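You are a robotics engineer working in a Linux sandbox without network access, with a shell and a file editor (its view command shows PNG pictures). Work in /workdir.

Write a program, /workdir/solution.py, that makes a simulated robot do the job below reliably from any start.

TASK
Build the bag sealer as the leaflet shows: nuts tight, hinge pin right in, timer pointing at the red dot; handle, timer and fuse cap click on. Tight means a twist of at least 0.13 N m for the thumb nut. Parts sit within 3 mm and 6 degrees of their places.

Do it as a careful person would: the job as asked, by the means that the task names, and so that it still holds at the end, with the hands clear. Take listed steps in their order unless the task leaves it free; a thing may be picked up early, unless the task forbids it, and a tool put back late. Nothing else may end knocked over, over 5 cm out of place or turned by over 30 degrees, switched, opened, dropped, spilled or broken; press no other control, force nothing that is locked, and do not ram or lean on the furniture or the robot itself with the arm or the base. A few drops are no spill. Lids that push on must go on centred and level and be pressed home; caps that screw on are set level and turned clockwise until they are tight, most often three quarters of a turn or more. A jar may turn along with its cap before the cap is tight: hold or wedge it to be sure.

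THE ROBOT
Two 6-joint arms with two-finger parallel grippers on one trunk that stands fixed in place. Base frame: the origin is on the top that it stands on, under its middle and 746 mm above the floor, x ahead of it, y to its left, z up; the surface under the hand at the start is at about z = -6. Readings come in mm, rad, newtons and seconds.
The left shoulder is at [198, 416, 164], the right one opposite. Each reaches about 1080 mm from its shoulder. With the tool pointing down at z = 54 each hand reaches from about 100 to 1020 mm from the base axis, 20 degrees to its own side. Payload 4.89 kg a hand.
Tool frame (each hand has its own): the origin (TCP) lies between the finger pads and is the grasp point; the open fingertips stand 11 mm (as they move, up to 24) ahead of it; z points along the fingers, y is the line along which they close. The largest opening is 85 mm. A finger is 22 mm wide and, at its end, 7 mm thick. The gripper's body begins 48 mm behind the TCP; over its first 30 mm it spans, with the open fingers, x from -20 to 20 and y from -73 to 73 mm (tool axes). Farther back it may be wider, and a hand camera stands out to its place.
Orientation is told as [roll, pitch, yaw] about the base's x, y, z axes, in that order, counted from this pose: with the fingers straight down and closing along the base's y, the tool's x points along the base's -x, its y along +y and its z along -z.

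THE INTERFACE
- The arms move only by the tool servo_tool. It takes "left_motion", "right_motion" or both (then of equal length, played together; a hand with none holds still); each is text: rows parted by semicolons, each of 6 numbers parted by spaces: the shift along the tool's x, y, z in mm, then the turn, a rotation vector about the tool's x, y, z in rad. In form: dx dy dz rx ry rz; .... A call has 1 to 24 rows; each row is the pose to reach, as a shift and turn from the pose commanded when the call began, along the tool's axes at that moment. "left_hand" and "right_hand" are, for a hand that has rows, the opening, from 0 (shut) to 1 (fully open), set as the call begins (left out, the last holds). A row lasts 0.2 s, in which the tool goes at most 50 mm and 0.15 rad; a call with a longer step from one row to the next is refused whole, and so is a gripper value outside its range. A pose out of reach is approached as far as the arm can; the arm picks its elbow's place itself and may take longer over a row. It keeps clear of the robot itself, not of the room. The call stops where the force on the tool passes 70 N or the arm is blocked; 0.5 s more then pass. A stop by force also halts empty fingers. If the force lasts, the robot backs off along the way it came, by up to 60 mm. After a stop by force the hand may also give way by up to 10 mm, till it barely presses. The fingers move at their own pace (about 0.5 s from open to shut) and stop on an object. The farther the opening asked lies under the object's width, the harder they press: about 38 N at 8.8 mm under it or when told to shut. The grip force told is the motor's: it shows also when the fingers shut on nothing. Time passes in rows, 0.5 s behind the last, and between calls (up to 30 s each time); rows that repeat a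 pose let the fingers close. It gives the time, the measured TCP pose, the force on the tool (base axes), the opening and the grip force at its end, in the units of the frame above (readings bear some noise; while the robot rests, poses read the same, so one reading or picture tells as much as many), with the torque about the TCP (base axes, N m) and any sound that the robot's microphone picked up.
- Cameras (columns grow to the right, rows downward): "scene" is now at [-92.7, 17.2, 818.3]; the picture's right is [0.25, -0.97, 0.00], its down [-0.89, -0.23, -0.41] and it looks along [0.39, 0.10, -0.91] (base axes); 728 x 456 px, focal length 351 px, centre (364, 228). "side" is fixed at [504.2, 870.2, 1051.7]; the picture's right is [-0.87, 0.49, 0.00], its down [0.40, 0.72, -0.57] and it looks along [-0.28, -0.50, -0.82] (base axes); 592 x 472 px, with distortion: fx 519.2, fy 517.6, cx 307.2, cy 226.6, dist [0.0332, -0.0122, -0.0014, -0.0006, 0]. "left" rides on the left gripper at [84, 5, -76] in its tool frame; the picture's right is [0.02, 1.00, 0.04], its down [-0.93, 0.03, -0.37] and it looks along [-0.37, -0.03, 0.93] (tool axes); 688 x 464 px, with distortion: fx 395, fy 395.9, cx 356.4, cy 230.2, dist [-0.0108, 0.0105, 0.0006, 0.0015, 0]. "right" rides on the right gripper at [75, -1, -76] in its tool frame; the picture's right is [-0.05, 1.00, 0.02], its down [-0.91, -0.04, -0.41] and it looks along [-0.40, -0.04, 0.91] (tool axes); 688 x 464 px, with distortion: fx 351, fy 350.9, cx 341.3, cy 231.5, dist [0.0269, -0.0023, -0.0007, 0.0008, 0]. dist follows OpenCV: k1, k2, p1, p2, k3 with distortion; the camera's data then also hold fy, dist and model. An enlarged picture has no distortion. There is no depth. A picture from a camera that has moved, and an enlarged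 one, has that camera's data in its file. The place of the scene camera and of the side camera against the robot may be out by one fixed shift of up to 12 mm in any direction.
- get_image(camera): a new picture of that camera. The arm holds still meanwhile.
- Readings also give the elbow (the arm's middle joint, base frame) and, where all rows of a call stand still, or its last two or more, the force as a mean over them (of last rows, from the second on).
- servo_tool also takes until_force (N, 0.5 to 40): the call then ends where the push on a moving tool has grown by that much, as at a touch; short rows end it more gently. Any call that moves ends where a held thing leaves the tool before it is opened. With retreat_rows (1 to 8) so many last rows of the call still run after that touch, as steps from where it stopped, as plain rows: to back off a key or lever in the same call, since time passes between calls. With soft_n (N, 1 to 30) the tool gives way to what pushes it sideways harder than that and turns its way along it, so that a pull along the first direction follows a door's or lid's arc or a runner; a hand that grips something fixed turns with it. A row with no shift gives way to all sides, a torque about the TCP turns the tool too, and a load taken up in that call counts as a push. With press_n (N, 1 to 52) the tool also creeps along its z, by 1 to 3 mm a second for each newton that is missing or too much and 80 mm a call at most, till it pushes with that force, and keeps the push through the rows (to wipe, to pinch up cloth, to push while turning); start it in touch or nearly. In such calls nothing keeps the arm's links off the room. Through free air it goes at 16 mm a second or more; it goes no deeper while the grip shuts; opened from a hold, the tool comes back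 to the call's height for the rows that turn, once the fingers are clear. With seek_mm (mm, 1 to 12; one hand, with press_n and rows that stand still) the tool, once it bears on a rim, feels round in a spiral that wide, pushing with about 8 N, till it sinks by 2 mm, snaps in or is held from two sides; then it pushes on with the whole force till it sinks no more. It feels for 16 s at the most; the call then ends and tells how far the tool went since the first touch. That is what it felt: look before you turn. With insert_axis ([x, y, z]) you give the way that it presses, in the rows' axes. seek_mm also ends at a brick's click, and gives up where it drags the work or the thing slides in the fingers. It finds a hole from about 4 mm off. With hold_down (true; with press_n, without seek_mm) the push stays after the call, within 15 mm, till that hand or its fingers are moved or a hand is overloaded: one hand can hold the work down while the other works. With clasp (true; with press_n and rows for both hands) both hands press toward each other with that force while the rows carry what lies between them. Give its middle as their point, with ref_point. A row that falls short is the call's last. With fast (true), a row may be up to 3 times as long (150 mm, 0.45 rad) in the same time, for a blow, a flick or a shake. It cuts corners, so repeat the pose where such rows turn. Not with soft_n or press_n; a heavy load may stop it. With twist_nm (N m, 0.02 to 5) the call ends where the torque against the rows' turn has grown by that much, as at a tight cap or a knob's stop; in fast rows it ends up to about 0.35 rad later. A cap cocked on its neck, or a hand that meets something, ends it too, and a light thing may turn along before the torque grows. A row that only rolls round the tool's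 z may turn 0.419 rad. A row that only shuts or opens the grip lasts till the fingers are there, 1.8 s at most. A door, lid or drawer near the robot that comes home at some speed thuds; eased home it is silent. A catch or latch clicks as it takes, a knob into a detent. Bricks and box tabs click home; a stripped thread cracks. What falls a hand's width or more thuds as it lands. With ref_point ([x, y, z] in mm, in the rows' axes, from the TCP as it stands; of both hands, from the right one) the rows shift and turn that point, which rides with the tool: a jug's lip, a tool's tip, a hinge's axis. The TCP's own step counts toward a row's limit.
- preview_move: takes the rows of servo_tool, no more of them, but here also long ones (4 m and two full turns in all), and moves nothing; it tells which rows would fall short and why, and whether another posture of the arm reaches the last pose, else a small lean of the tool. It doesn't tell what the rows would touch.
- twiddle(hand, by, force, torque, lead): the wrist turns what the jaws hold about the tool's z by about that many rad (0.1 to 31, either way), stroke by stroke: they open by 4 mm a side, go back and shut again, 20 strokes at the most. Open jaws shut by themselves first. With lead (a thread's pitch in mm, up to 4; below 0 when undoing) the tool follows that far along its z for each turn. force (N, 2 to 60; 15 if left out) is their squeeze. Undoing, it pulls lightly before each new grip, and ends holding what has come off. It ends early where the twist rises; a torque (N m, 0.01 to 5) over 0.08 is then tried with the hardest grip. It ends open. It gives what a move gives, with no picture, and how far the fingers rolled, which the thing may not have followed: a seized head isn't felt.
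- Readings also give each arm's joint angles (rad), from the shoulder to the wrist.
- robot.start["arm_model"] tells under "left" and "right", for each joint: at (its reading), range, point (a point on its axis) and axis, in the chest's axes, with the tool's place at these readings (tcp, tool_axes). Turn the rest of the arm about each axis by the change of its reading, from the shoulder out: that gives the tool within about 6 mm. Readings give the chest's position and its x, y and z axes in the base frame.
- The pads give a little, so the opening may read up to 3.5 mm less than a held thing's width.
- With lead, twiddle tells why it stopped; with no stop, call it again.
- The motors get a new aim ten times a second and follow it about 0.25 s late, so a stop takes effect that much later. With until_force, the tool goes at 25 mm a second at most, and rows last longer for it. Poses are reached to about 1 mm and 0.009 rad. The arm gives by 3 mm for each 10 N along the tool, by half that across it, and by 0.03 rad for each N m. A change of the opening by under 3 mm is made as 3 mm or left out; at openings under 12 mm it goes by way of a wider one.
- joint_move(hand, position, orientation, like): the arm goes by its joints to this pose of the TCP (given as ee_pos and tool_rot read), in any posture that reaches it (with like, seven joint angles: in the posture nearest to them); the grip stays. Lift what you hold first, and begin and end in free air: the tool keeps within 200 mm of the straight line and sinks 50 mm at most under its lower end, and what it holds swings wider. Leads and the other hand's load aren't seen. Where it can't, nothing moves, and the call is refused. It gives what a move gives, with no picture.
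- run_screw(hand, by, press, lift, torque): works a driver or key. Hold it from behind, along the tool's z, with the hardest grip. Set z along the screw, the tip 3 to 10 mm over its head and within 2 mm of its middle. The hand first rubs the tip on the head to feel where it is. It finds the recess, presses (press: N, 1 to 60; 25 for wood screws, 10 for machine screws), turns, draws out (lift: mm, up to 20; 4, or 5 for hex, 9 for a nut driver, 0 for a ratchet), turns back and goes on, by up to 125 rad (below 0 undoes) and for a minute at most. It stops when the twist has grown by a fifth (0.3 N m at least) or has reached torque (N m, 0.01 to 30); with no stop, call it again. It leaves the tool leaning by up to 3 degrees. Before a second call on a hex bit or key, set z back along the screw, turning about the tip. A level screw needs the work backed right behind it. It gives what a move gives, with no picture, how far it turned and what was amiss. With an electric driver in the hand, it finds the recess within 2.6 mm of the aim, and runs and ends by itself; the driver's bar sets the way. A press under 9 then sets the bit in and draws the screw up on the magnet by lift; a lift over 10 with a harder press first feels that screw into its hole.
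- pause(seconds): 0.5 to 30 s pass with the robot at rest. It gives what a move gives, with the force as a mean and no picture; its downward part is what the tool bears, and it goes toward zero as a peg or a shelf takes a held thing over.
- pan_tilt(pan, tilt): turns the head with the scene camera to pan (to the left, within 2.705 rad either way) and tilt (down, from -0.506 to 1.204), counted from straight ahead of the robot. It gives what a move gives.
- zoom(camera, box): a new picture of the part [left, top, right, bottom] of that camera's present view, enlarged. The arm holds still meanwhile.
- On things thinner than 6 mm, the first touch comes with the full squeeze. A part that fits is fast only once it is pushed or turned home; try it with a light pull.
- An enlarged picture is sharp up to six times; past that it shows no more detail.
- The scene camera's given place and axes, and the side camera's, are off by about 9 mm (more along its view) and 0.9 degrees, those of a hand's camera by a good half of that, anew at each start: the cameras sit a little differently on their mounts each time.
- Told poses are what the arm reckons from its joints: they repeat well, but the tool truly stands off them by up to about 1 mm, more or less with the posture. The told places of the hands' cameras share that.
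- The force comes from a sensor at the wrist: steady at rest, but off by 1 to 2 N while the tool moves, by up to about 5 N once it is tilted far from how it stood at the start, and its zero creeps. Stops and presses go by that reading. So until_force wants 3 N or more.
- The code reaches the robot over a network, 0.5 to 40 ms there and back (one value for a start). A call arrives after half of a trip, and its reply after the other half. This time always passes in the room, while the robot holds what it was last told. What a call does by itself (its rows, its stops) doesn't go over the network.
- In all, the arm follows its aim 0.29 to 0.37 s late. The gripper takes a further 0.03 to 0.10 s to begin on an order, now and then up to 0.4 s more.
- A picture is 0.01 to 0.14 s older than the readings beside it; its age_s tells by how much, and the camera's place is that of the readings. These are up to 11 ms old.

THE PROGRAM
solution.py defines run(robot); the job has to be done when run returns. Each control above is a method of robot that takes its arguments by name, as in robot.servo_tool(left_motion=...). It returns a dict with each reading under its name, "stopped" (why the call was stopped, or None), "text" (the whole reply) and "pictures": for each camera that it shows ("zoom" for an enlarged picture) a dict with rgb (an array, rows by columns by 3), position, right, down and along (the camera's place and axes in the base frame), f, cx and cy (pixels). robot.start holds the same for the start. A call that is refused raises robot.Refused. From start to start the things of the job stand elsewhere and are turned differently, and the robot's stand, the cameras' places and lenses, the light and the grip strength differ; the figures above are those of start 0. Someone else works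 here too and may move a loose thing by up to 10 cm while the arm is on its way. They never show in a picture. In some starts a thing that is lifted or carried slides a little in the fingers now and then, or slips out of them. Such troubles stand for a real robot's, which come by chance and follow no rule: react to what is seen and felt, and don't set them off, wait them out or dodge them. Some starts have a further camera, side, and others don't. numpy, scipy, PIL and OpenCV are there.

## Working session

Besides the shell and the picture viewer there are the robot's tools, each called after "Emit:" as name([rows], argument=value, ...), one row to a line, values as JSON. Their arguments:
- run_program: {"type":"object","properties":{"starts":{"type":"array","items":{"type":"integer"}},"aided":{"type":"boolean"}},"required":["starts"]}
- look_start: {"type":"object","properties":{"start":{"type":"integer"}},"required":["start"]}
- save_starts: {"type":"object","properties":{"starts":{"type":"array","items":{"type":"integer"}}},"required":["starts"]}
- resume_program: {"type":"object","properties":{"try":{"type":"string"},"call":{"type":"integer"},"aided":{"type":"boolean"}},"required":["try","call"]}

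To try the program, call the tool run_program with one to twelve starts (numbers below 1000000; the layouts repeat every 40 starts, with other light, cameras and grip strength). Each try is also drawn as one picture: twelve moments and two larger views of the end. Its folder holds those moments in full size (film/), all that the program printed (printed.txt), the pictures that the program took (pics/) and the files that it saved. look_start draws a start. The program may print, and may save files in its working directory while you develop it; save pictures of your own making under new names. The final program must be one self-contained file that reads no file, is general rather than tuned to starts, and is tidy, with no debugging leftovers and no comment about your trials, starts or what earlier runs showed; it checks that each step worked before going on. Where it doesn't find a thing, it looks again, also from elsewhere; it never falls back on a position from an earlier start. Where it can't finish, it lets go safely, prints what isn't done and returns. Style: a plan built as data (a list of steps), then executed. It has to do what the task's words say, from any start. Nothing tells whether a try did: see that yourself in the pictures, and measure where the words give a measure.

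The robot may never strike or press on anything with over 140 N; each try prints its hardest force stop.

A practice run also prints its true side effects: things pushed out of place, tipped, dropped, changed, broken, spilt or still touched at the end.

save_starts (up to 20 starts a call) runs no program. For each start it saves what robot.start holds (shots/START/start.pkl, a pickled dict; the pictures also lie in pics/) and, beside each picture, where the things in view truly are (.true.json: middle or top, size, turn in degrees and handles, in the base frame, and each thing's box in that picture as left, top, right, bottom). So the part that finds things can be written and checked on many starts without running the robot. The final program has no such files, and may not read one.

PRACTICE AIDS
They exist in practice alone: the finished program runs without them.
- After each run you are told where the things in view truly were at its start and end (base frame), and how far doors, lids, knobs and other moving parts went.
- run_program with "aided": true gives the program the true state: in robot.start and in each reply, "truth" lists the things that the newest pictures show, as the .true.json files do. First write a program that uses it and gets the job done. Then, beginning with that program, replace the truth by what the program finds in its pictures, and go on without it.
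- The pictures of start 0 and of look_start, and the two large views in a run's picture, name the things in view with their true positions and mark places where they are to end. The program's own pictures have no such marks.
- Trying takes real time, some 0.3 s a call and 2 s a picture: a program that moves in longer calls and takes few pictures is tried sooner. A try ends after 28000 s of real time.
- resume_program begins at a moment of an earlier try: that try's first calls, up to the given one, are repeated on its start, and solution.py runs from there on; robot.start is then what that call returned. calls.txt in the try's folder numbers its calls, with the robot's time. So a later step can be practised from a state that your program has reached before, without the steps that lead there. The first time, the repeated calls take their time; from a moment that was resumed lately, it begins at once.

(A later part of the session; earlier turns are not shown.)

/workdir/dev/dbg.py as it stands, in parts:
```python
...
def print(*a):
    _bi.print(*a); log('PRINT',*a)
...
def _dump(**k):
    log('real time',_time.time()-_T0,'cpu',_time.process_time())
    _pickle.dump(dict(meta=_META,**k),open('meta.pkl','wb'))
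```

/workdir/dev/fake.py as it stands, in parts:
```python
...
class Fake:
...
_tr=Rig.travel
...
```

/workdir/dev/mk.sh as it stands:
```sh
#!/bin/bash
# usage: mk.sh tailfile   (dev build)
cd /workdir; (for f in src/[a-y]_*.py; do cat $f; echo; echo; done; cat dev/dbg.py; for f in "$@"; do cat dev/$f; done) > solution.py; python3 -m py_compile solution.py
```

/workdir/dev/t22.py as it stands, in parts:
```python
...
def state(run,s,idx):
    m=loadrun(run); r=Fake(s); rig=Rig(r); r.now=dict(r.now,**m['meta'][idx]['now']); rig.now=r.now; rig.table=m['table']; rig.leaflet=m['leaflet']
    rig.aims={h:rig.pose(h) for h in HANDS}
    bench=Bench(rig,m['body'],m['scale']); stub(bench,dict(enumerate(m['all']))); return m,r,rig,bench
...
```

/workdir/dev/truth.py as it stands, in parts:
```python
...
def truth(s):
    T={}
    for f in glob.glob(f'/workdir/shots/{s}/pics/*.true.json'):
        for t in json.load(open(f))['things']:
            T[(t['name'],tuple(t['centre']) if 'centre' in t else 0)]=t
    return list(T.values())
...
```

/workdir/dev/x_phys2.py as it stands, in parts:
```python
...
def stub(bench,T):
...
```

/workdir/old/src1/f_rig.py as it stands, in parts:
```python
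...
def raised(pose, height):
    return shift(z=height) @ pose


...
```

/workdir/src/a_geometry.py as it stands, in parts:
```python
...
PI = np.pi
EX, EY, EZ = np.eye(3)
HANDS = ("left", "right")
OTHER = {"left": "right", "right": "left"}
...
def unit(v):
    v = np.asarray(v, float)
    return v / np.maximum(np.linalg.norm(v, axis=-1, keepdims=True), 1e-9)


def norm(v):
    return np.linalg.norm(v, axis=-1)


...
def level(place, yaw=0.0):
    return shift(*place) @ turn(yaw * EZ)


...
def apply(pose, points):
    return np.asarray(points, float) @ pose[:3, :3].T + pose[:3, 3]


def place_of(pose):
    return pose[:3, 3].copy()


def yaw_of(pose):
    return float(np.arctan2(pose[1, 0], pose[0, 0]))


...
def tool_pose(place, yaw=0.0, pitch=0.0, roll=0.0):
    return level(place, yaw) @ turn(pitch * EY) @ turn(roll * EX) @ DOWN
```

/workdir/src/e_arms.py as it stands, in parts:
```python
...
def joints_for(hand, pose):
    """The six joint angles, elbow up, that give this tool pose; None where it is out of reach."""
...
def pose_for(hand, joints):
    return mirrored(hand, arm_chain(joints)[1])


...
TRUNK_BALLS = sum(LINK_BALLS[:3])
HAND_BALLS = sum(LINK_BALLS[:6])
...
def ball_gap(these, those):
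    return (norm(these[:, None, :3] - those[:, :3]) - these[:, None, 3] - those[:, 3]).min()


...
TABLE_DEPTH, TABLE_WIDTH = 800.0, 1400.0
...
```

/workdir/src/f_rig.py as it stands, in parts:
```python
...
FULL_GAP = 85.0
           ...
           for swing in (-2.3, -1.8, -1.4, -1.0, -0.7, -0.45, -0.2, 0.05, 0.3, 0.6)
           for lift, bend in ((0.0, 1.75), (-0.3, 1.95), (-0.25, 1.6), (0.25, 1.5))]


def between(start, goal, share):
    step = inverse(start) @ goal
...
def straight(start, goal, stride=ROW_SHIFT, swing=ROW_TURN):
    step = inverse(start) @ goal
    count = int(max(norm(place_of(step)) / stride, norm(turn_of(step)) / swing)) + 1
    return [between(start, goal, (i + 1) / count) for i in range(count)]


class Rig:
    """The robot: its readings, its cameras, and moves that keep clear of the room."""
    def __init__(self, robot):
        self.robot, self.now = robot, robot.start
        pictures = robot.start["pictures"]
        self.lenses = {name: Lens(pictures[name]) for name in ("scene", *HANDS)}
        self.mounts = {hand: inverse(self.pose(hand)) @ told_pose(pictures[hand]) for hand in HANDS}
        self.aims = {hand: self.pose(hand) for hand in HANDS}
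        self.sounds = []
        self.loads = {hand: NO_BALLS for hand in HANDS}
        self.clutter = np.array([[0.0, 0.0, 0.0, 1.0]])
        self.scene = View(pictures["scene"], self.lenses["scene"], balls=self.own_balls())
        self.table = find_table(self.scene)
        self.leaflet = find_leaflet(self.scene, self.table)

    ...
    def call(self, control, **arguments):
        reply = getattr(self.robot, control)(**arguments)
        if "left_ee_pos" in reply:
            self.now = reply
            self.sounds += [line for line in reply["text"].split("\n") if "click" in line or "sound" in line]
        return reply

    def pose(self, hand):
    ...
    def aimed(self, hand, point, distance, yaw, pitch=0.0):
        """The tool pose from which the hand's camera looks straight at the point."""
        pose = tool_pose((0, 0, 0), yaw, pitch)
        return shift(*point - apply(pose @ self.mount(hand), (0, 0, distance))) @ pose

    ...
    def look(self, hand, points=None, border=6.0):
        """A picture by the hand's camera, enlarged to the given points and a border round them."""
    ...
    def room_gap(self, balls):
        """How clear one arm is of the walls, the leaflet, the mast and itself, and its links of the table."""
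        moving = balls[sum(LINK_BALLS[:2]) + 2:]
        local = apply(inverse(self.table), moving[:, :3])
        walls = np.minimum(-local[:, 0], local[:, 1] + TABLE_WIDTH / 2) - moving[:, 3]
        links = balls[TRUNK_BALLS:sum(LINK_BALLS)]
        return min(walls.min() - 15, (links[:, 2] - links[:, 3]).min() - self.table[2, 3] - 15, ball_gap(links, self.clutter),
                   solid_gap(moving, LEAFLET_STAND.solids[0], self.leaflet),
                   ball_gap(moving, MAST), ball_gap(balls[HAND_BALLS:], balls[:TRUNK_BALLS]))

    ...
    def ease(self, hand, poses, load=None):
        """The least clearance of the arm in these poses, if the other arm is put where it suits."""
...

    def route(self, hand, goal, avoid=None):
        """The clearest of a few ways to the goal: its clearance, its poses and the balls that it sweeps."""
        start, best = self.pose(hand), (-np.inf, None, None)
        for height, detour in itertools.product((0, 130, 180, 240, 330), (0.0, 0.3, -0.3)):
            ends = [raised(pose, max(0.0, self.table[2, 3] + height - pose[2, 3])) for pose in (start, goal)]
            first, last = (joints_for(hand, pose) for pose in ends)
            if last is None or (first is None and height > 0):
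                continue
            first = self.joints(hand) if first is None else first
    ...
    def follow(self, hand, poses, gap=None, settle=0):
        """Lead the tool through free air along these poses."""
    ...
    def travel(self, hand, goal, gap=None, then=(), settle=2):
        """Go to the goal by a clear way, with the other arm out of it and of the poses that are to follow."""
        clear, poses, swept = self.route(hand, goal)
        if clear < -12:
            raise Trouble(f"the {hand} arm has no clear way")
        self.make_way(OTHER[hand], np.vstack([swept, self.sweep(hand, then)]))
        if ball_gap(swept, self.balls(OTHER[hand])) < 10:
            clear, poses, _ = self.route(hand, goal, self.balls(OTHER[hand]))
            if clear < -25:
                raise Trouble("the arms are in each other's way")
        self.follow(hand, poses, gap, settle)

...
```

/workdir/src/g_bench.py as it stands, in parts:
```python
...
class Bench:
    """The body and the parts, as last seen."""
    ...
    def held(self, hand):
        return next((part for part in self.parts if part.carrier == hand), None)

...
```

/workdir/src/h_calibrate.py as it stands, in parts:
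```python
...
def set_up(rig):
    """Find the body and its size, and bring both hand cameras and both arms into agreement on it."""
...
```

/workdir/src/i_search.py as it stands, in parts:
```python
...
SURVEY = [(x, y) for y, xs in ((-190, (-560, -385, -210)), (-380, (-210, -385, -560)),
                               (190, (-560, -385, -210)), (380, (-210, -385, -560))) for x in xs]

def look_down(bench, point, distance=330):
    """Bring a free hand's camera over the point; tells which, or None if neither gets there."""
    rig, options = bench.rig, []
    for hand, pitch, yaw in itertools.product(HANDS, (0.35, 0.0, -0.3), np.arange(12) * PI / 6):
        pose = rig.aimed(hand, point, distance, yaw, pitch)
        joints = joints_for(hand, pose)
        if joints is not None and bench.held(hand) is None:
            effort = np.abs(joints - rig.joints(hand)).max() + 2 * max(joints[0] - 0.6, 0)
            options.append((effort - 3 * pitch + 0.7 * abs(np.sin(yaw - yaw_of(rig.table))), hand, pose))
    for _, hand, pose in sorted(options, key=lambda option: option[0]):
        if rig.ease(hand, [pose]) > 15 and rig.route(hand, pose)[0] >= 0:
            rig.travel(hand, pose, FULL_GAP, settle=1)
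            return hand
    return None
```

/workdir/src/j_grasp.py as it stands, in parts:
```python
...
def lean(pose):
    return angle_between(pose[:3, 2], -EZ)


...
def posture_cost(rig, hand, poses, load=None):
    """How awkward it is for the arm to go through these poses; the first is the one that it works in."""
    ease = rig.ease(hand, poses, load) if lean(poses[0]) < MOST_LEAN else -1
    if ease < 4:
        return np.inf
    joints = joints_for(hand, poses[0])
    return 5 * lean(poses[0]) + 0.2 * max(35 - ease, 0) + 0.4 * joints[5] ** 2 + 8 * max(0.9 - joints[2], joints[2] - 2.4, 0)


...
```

View /tmp/m.png

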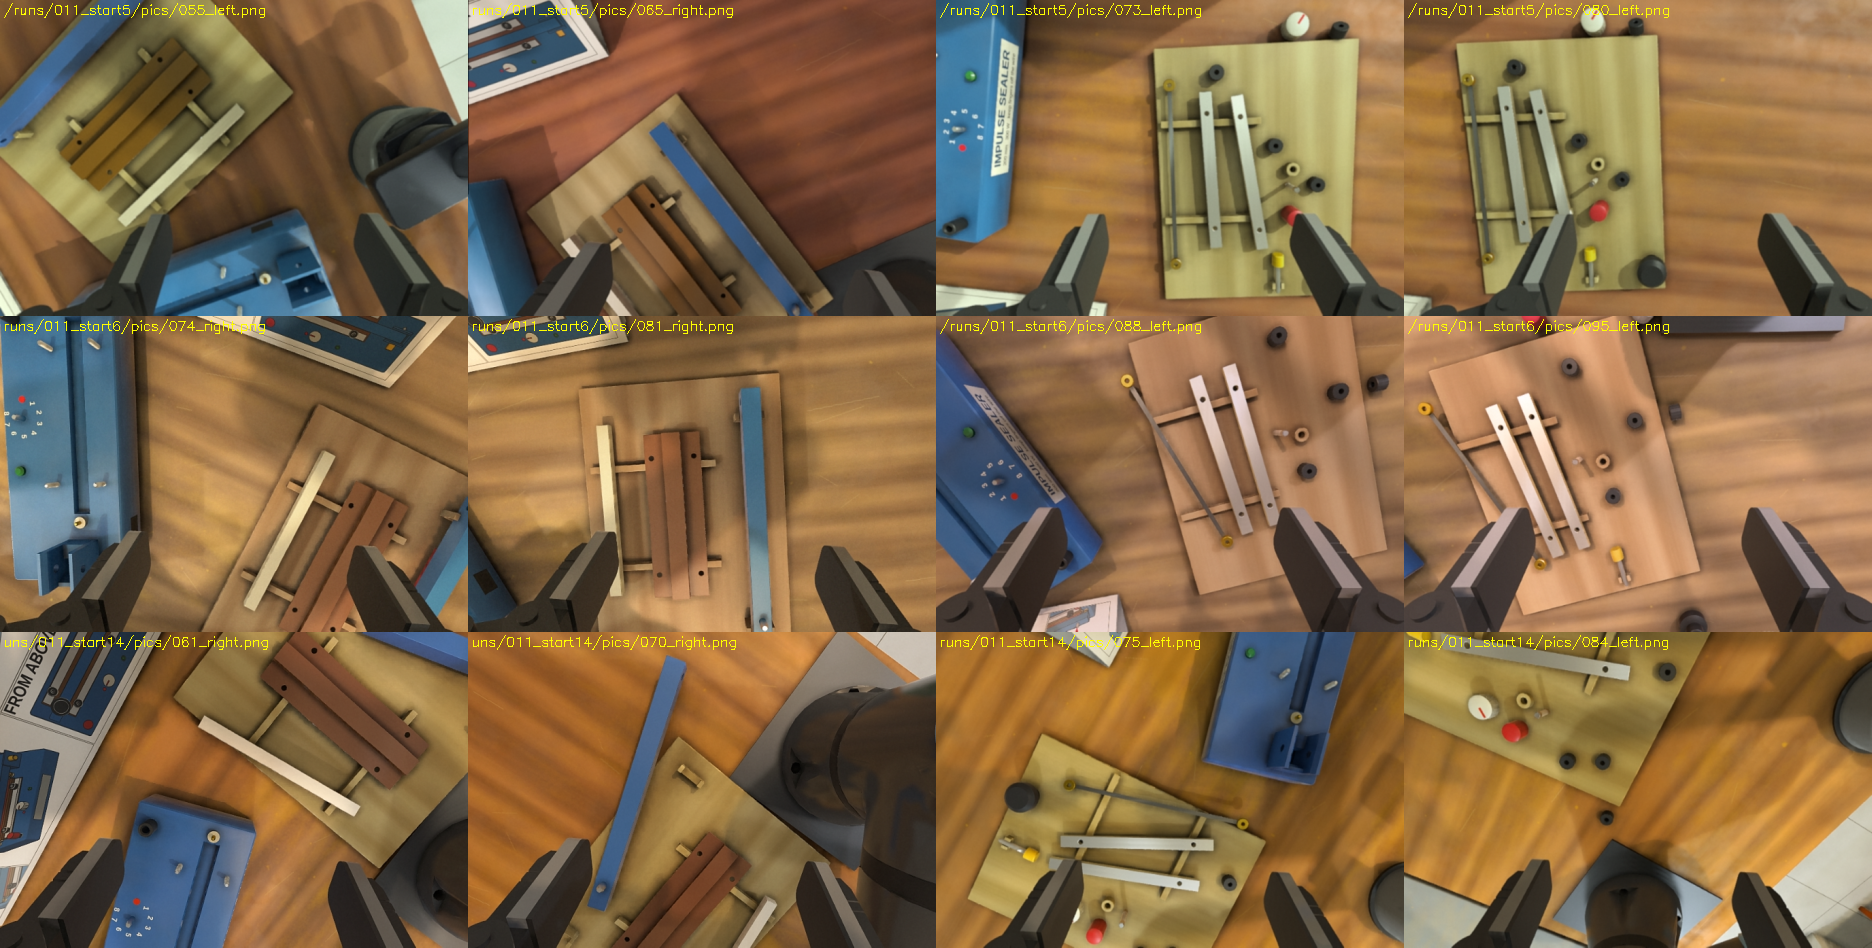

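```bash
cd /workdir; python3 - <<'E'
import re
p='src/f_rig.py'; s=open(p).read()
a=s.index("    def route(self"); b=s.index("    # moves")
s=s[:a]+'''    def ways(self, hand, goal, detours):
        """Ways to the goal: up, across by the joints and down; then so many with a chance bend in them."""
        start = self.pose(hand)
        folds = [(height, fold * np.array([0, -1, 1, 0, 0, 0]), 0.5) for height in HEIGHTS for fold in (0, 0.3, -0.3)]
        for _ in range(detours):
            swing, lift, bend, roll = self.dice.uniform(-1, 1, 4) * (0.7, 0.7, 0.7, 1.5)
            folds.append((self.dice.choice(HEIGHTS), np.array([swing, lift, bend, lift + bend, 0, roll]), self.dice.random()))
        for height, fold, share in folds:
            ends = [raised(pose, max(0.0, self.table[2, 3] + height - pose[2, 3])) for pose in (start, goal)]
            first, last = (joints_for(hand, pose) for pose in ends)
            if last is None or (first is None and height > 0):
                continue
            first = self.joints(hand) if first is None else first
            via = first + share * (last - first) + fold
            knots = [start] + [pose_for(hand, joints) for a, b in ((first, via), (via, last))
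                               for joints in np.linspace(a, b, int(np.abs(b - a).max() / 0.13) + 2)[:-1]] + [ends[1], goal]
            knots[1] = ends[0]
            yield [pose for a, b in zip(knots, knots[1:]) if not np.allclose(a, b) for pose in straight(a, b)] or [goal]

    def route(self, hand, goal, avoid=FAR_AWAY, detours=0):
        """The clearest of some ways to the goal: its spare clearance, its poses and the balls that it sweeps."""
        best, here, last = (-np.inf, None, None), self.balls(hand), joints_for(hand, goal)
        if last is None:
            return best
        wanted = min(20, self.room_gap(here) - 3, self.room_gap(self.balls(hand, last)) - 3)
        apart, ends = min(25, ball_gap(here, avoid) - 3), np.array([self.pose(hand)[:2, 3], goal[:2, 3]])
        for poses in self.ways(hand, goal, detours):
            clear, swept = np.inf, [here]
            for index, pose in enumerate(poses):
                joints = joints_for(hand, pose)
                if joints is not None:
                    swept.append(self.balls(hand, joints))
                    clear = min(clear, self.room_gap(swept[-1]) - wanted, ball_gap(swept[-1], avoid) - apart)
                    if norm(ends - pose[:2, 3]).min() > 8:
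                        clear = min(clear, ball_gap(swept[-1], self.clutter) - 12)
                elif index > 1:
                    clear = -np.inf
                if clear <= best[0]:
                    break
            else:
                best = clear, poses, np.vstack(swept)
            if best[0] >= 0:
                break
        return best

    def make_way(self, hand, needed, insist=True):
        """Put this arm where it is clear of the balls that the other one needs, which may first have to give way."""
        present, other = ball_gap(self.balls(hand), needed), OTHER[hand]
        if present > 30:
            return
        options = []
        for joints, _ in self.berths[hand]:
            joints = np.r_[joints[:5], np.clip(self.joints(hand)[5], -2.8, 2.8)]
            balls = self.balls(hand, joints)
            if self.room_gap(balls) > 20 and ball_gap(balls, needed) > present + 3:
                effort = 15 * np.abs(joints - self.joints(hand)).max()
                options.append((min(ball_gap(balls, needed), 110) - effort, pose_for(hand, joints)))
        berths = [pose for _, pose in sorted(options, key=lambda option: -option[0])[:6]]
        for detours, pose in itertools.product((0, 40), berths):
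            clear, poses, _ = self.route(hand, pose, self.balls(other), detours)
            if clear >= 0:
                return self.follow(hand, poses)
        if berths and insist:
            clear, _, swept = self.route(hand, berths[0], detours=40)
            if clear > -12:
                self.make_way(other, swept, False)
                self.make_way(hand, needed, False)

'''+s[b:]
s=s.replace('''        clear, poses, swept = self.route(hand, goal)
        if clear < -12:''','''        clear, poses, swept = self.route(hand, goal, detours=60)
        if clear < -12:''')
s=s.replace('''        if ball_gap(swept, self.balls(OTHER[hand])) < 10:
            clear, poses, _ = self.route(hand, goal, self.balls(OTHER[hand]))
            if clear < -25:''','''        if ball_gap(swept, self.balls(OTHER[hand])) < 20:
            clear, poses, _ = self.route(hand, goal, self.balls(OTHER[hand]), 80)
            if clear < -18:''')
s=s.replace("ball_gap(balls[HAND_BALLS:], balls[:TRUNK_BALLS]))","ball_gap(balls[HAND_BALLS:], balls[:TRUNK_BALLS]) - 28)")
s=s.replace('''           for lift, bend in ((0.0, 1.75), (-0.3, 1.95), (-0.25, 1.6), (0.25, 1.5))]
''','''           for lift, bend in ((0.0, 1.75), (-0.3, 1.95), (-0.25, 1.6), (0.25, 1.5))]
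HEIGHTS = (0, 130, 180, 240, 330)
FAR_AWAY = np.array([[0.0, 0.0, -1000.0, 1.0]])
''')
s=s.replace("self.clutter = np.array([[0.0, 0.0, 0.0, 1.0]])","self.clutter, self.dice = FAR_AWAY, np.random.default_rng(0)")
s=s.replace("        self.sounds = []\n","        self.clicks = 0\n")
s=s.replace('''            self.sounds += [line for line in reply["text"].split("\\n") if "click" in line or "sound" in line]
''','''            heard = " ".join(line for line in reply["text"].split("\\n") if line.startswith("heard"))
            self.clicks += heard.count("snap") + heard.count("click") - heard.count("pop")
''')
open(p,'w').write(s)
p='src/i_search.py'; s=open(p).read()
s=s.replace("2 * max(joints[0] - 0.6, 0)","8 * max(joints[0] - 0.55, 0)")
open(p,'w').write(s)
E
cd dev; cat > t24.py <<'E'
exec(open('t22.py').read().split("if __name__")[0])
m,r,rig,bench=state('011_start5',5,-1)
t0=time.time(); cap=[p for p in bench.parts if p.kind.name=='fuse cap'][0]
g=tool_pose(place_of(cap.local)+100*EZ,0); rig.travel('left',g); print('ok',time.time()-t0,r.t)
rng=np.random.default_rng(1)
for s in range(0,40,3):
    r=Fake(s); rig=Rig(r); T=truth(s); B=[t for t in T if t['name']=='sealer body'][0]
    bench=Bench(rig,level([*B['centre'][:2],B['foot_top_z'][0]],np.radians(B['yaw'])),B['size'][0]/300); stub(bench,dict(enumerate(T)))
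    t0=time.time(); out=''
    for x,y in SURVEY:
        try: out+=(look_down(bench,apply(rig.table,(x,y,0))) or '-')[0]
        except Trouble as e: out+='!'
    t1=time.time(); ts=r.t; n=bad=0
    while n<40:
        h=HANDS[rng.integers(2)]; g=tool_pose(apply(rig.table,(rng.uniform(-660,-130),rng.uniform(-520,520),rng.uniform(70,150))),rng.uniform(-PI,PI),rng.normal()*0.2,rng.normal()*0.2)
        if rig.ease(h,[g])<8 or ball_gap(rig.balls(h,joints_for(h,g)),rig.clutter)<0: continue
        n+=1
        try: _tr(rig,h,g)
        except Trouble as e: bad+=1; print('  ',e,h,place_of(g),round(rig.ease(h,[g])),joints_for(h,g),rig.joints(h),rig.joints(OTHER[h]))
    print(s,out,round(t1-t0,1),round(ts),'bad',bad,round(time.time()-t1))
E
python3 t24.py
```

```text
ok 1.0673952102661133 8.8
0 rrrrllllllll 0.7 38 bad 0 17
   the arms are in each other's way left [ 246.41 -346.86   71.  ] 22 [ 1.28  0.78  1.34  2.39  1.95 -2.68] [0.05 0.25 1.5  1.75 1.57 2.4 ] [ 0.05 -0.    1.75  1.75  1.57 -0.4 ]
   the arms are in each other's way right [262.1  408.31  71.19] 19 [ 1.25  0.94  0.98  2.08  1.84 -1.03] [ 0.3  -0.    1.75  1.75  1.57  2.55] [ 0.05  0.    1.75  1.75  1.57 -1.05]
3 rrrrrrllllll 0.5 31 bad 2 13
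   the arms are in each other's way left [ 246.21 -322.23  109.25] 27 [1.25 0.83 0.99 1.7  1.89 0.59] [-0.45 -0.25  1.6   1.35  1.57 -1.21] [-0.2  -0.3   1.95  1.65  1.57  0.07]
6 rrrrrrllllll 0.5 27 bad 1 12
   the left arm has no clear way left [ 481.35 -226.78  122.  ] 40 [ 0.77  0.87  0.85  1.48  1.4  -0.35] [-2.3   0.    1.75  1.75  1.57 -1.09] [ 1.28  0.62  1.54  2.31  1.79 -1.12]
9 rrrrrrllllll 0.5 31 bad 1 9
12 rrrrrrllllll 0.4 28 bad 0 4
15 rrrrrrllllll 0.4 27 bad 0 6
18 rrrrrrllllll 0.5 27 bad 0 20
   the left arm has no clear way left [ 417.01 -351.19  101.06] 40 [ 0.94  0.9   0.93  1.92  1.44 -2.09] [-2.3   0.    1.75  1.75  1.57  2.8 ] [-0.34  0.41  1.9   2.51  1.78 -0.61]
21 rrrrrrllllll 0.5 29 bad 1 8
   the arms are in each other's way left [ 221.43 -225.84   98.76] 10 [1.25 0.67 1.31 1.72 1.93 1.39] [-0.2   0.    1.75  1.75  1.57 -1.61] [0.3  0.25 1.5  1.75 1.57 0.52]
24 rrrrrrllllll 0.5 28 bad 1 11
   the arms are in each other's way left [ 129.51 -257.4   144.66] 28 [ 1.32  0.5   1.47  2.01  1.71 -1.5 ] [0.6  0.   1.75 1.75 1.57 0.23] [ 0.05 -0.3   1.95  1.65  1.57  2.29]
27 rrrrrrllllll 0.5 29 bad 1 16
   the right arm has no clear way right [179.87 288.42 113.43] 15 [ 1.22  0.68  1.22  1.78  1.58 -2.93] [-0.2  -0.94  2.43  1.49  1.57 -1.77] [ 0.8   0.35  1.95  2.6   1.67 -2.63]
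30 lrrrrlllllll 1.2 45 bad 1 8
   the left arm has no clear way left [594.31 332.92  71.15] 40 [-0.04  0.28  2.07  2.5   1.67 -2.17] [ 1.08  1.16  0.39  1.34  1.4  -2.1 ] [-0.45 -0.    1.75  1.75  1.57 -1.37]
33 rrrrrrllllll 0.5 31 bad 1 5
36 rrrrrrllllll 0.5 28 bad 0 6
   the arms are in each other's way left [ 179.03 -252.76  114.67] 40 [1.25 0.55 1.47 2.02 1.71 0.23] [-2.3   0.    1.75  1.75  1.57 -2.06] [ 0.05 -0.3   1.95  1.65  1.57 -0.42]
39 rrrrrrllllll 0.4 26 bad 1 10
```

```bash
cd /workdir; python3 - <<'E'
p='src/i_search.py'; s=open(p).read()
a=s.index("def look_down")
s=s[:a]+'''def look_down(bench, point, distance=330):
    """Bring a free hand's camera over the point, or as near as it gets; tells which, or None."""
    rig, options = bench.rig, []
    inward = unit(apply(rig.table, (-TABLE_DEPTH / 2, 0, 0)) - point)
    for hand, short, pitch, yaw in itertools.product(HANDS, (0, 60, 120), (0.35, 0.0, -0.3), np.arange(12) * PI / 6):
        pose = rig.aimed(hand, point + short * inward, distance, yaw, pitch)
        joints = joints_for(hand, pose)
        if joints is not None and bench.held(hand) is None:
            effort = np.abs(joints - rig.joints(hand)).max() + 12 * max(joints[0] - 0.55, 0) + short / 30
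            options.append((effort - 3 * pitch + 0.7 * abs(np.sin(yaw - yaw_of(rig.table))), hand, pose))
    for _, hand, pose in sorted(options, key=lambda option: option[0]):
        if rig.ease(hand, [pose]) > 15 and rig.route(hand, pose)[0] >= 0:
            rig.travel(hand, pose, FULL_GAP, settle=1)
            return hand
    return None
'''
open(p,'w').write(s)
p='src/j_grasp.py'; s=open(p).read()
s=s.replace('''    return 5 * lean(poses[0]) + 0.2 * max(35 - ease, 0) + 0.4 * joints[5] ** 2 + 8 * max(0.9 - joints[2], joints[2] - 2.4, 0)''','''    strain = 8 * max(0.9 - joints[2], joints[2] - 2.4, 0) + 60 * max(joints[0] - 0.95, 0) + 0.4 * joints[5] ** 2
    return 5 * lean(poses[0]) + 0.2 * max(35 - ease, 0) + strain''')
open(p,'w').write(s)
E
cat > dev/x_survey.py <<'E'
def run(robot):
    rig=Rig(robot); G={}
    try:
        TAG[0]='cal'; bench=set_up(rig); G.update(body=bench.body,scale=bench.scale,table=rig.table,leaflet=rig.leaflet)
        U=[]; TAG[0]='survey'
        for x,y in SURVEY:
            try: h=look_down(bench,apply(rig.table,(x,y,0)))
            except Trouble as e: print('survey',e); h=None
            if h:
                rig.look(h)
                for t in rig.truth:
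                    if not any(u['name']==t['name'] and norm(np.array(u['centre'])-t['centre'])<5 for u in U): U.append(t)
        G['all']=U
    finally: _dump(truth=robot.start['truth'],**G)
E
dev/mk.sh x_survey.py
```

```text
(no output)
```

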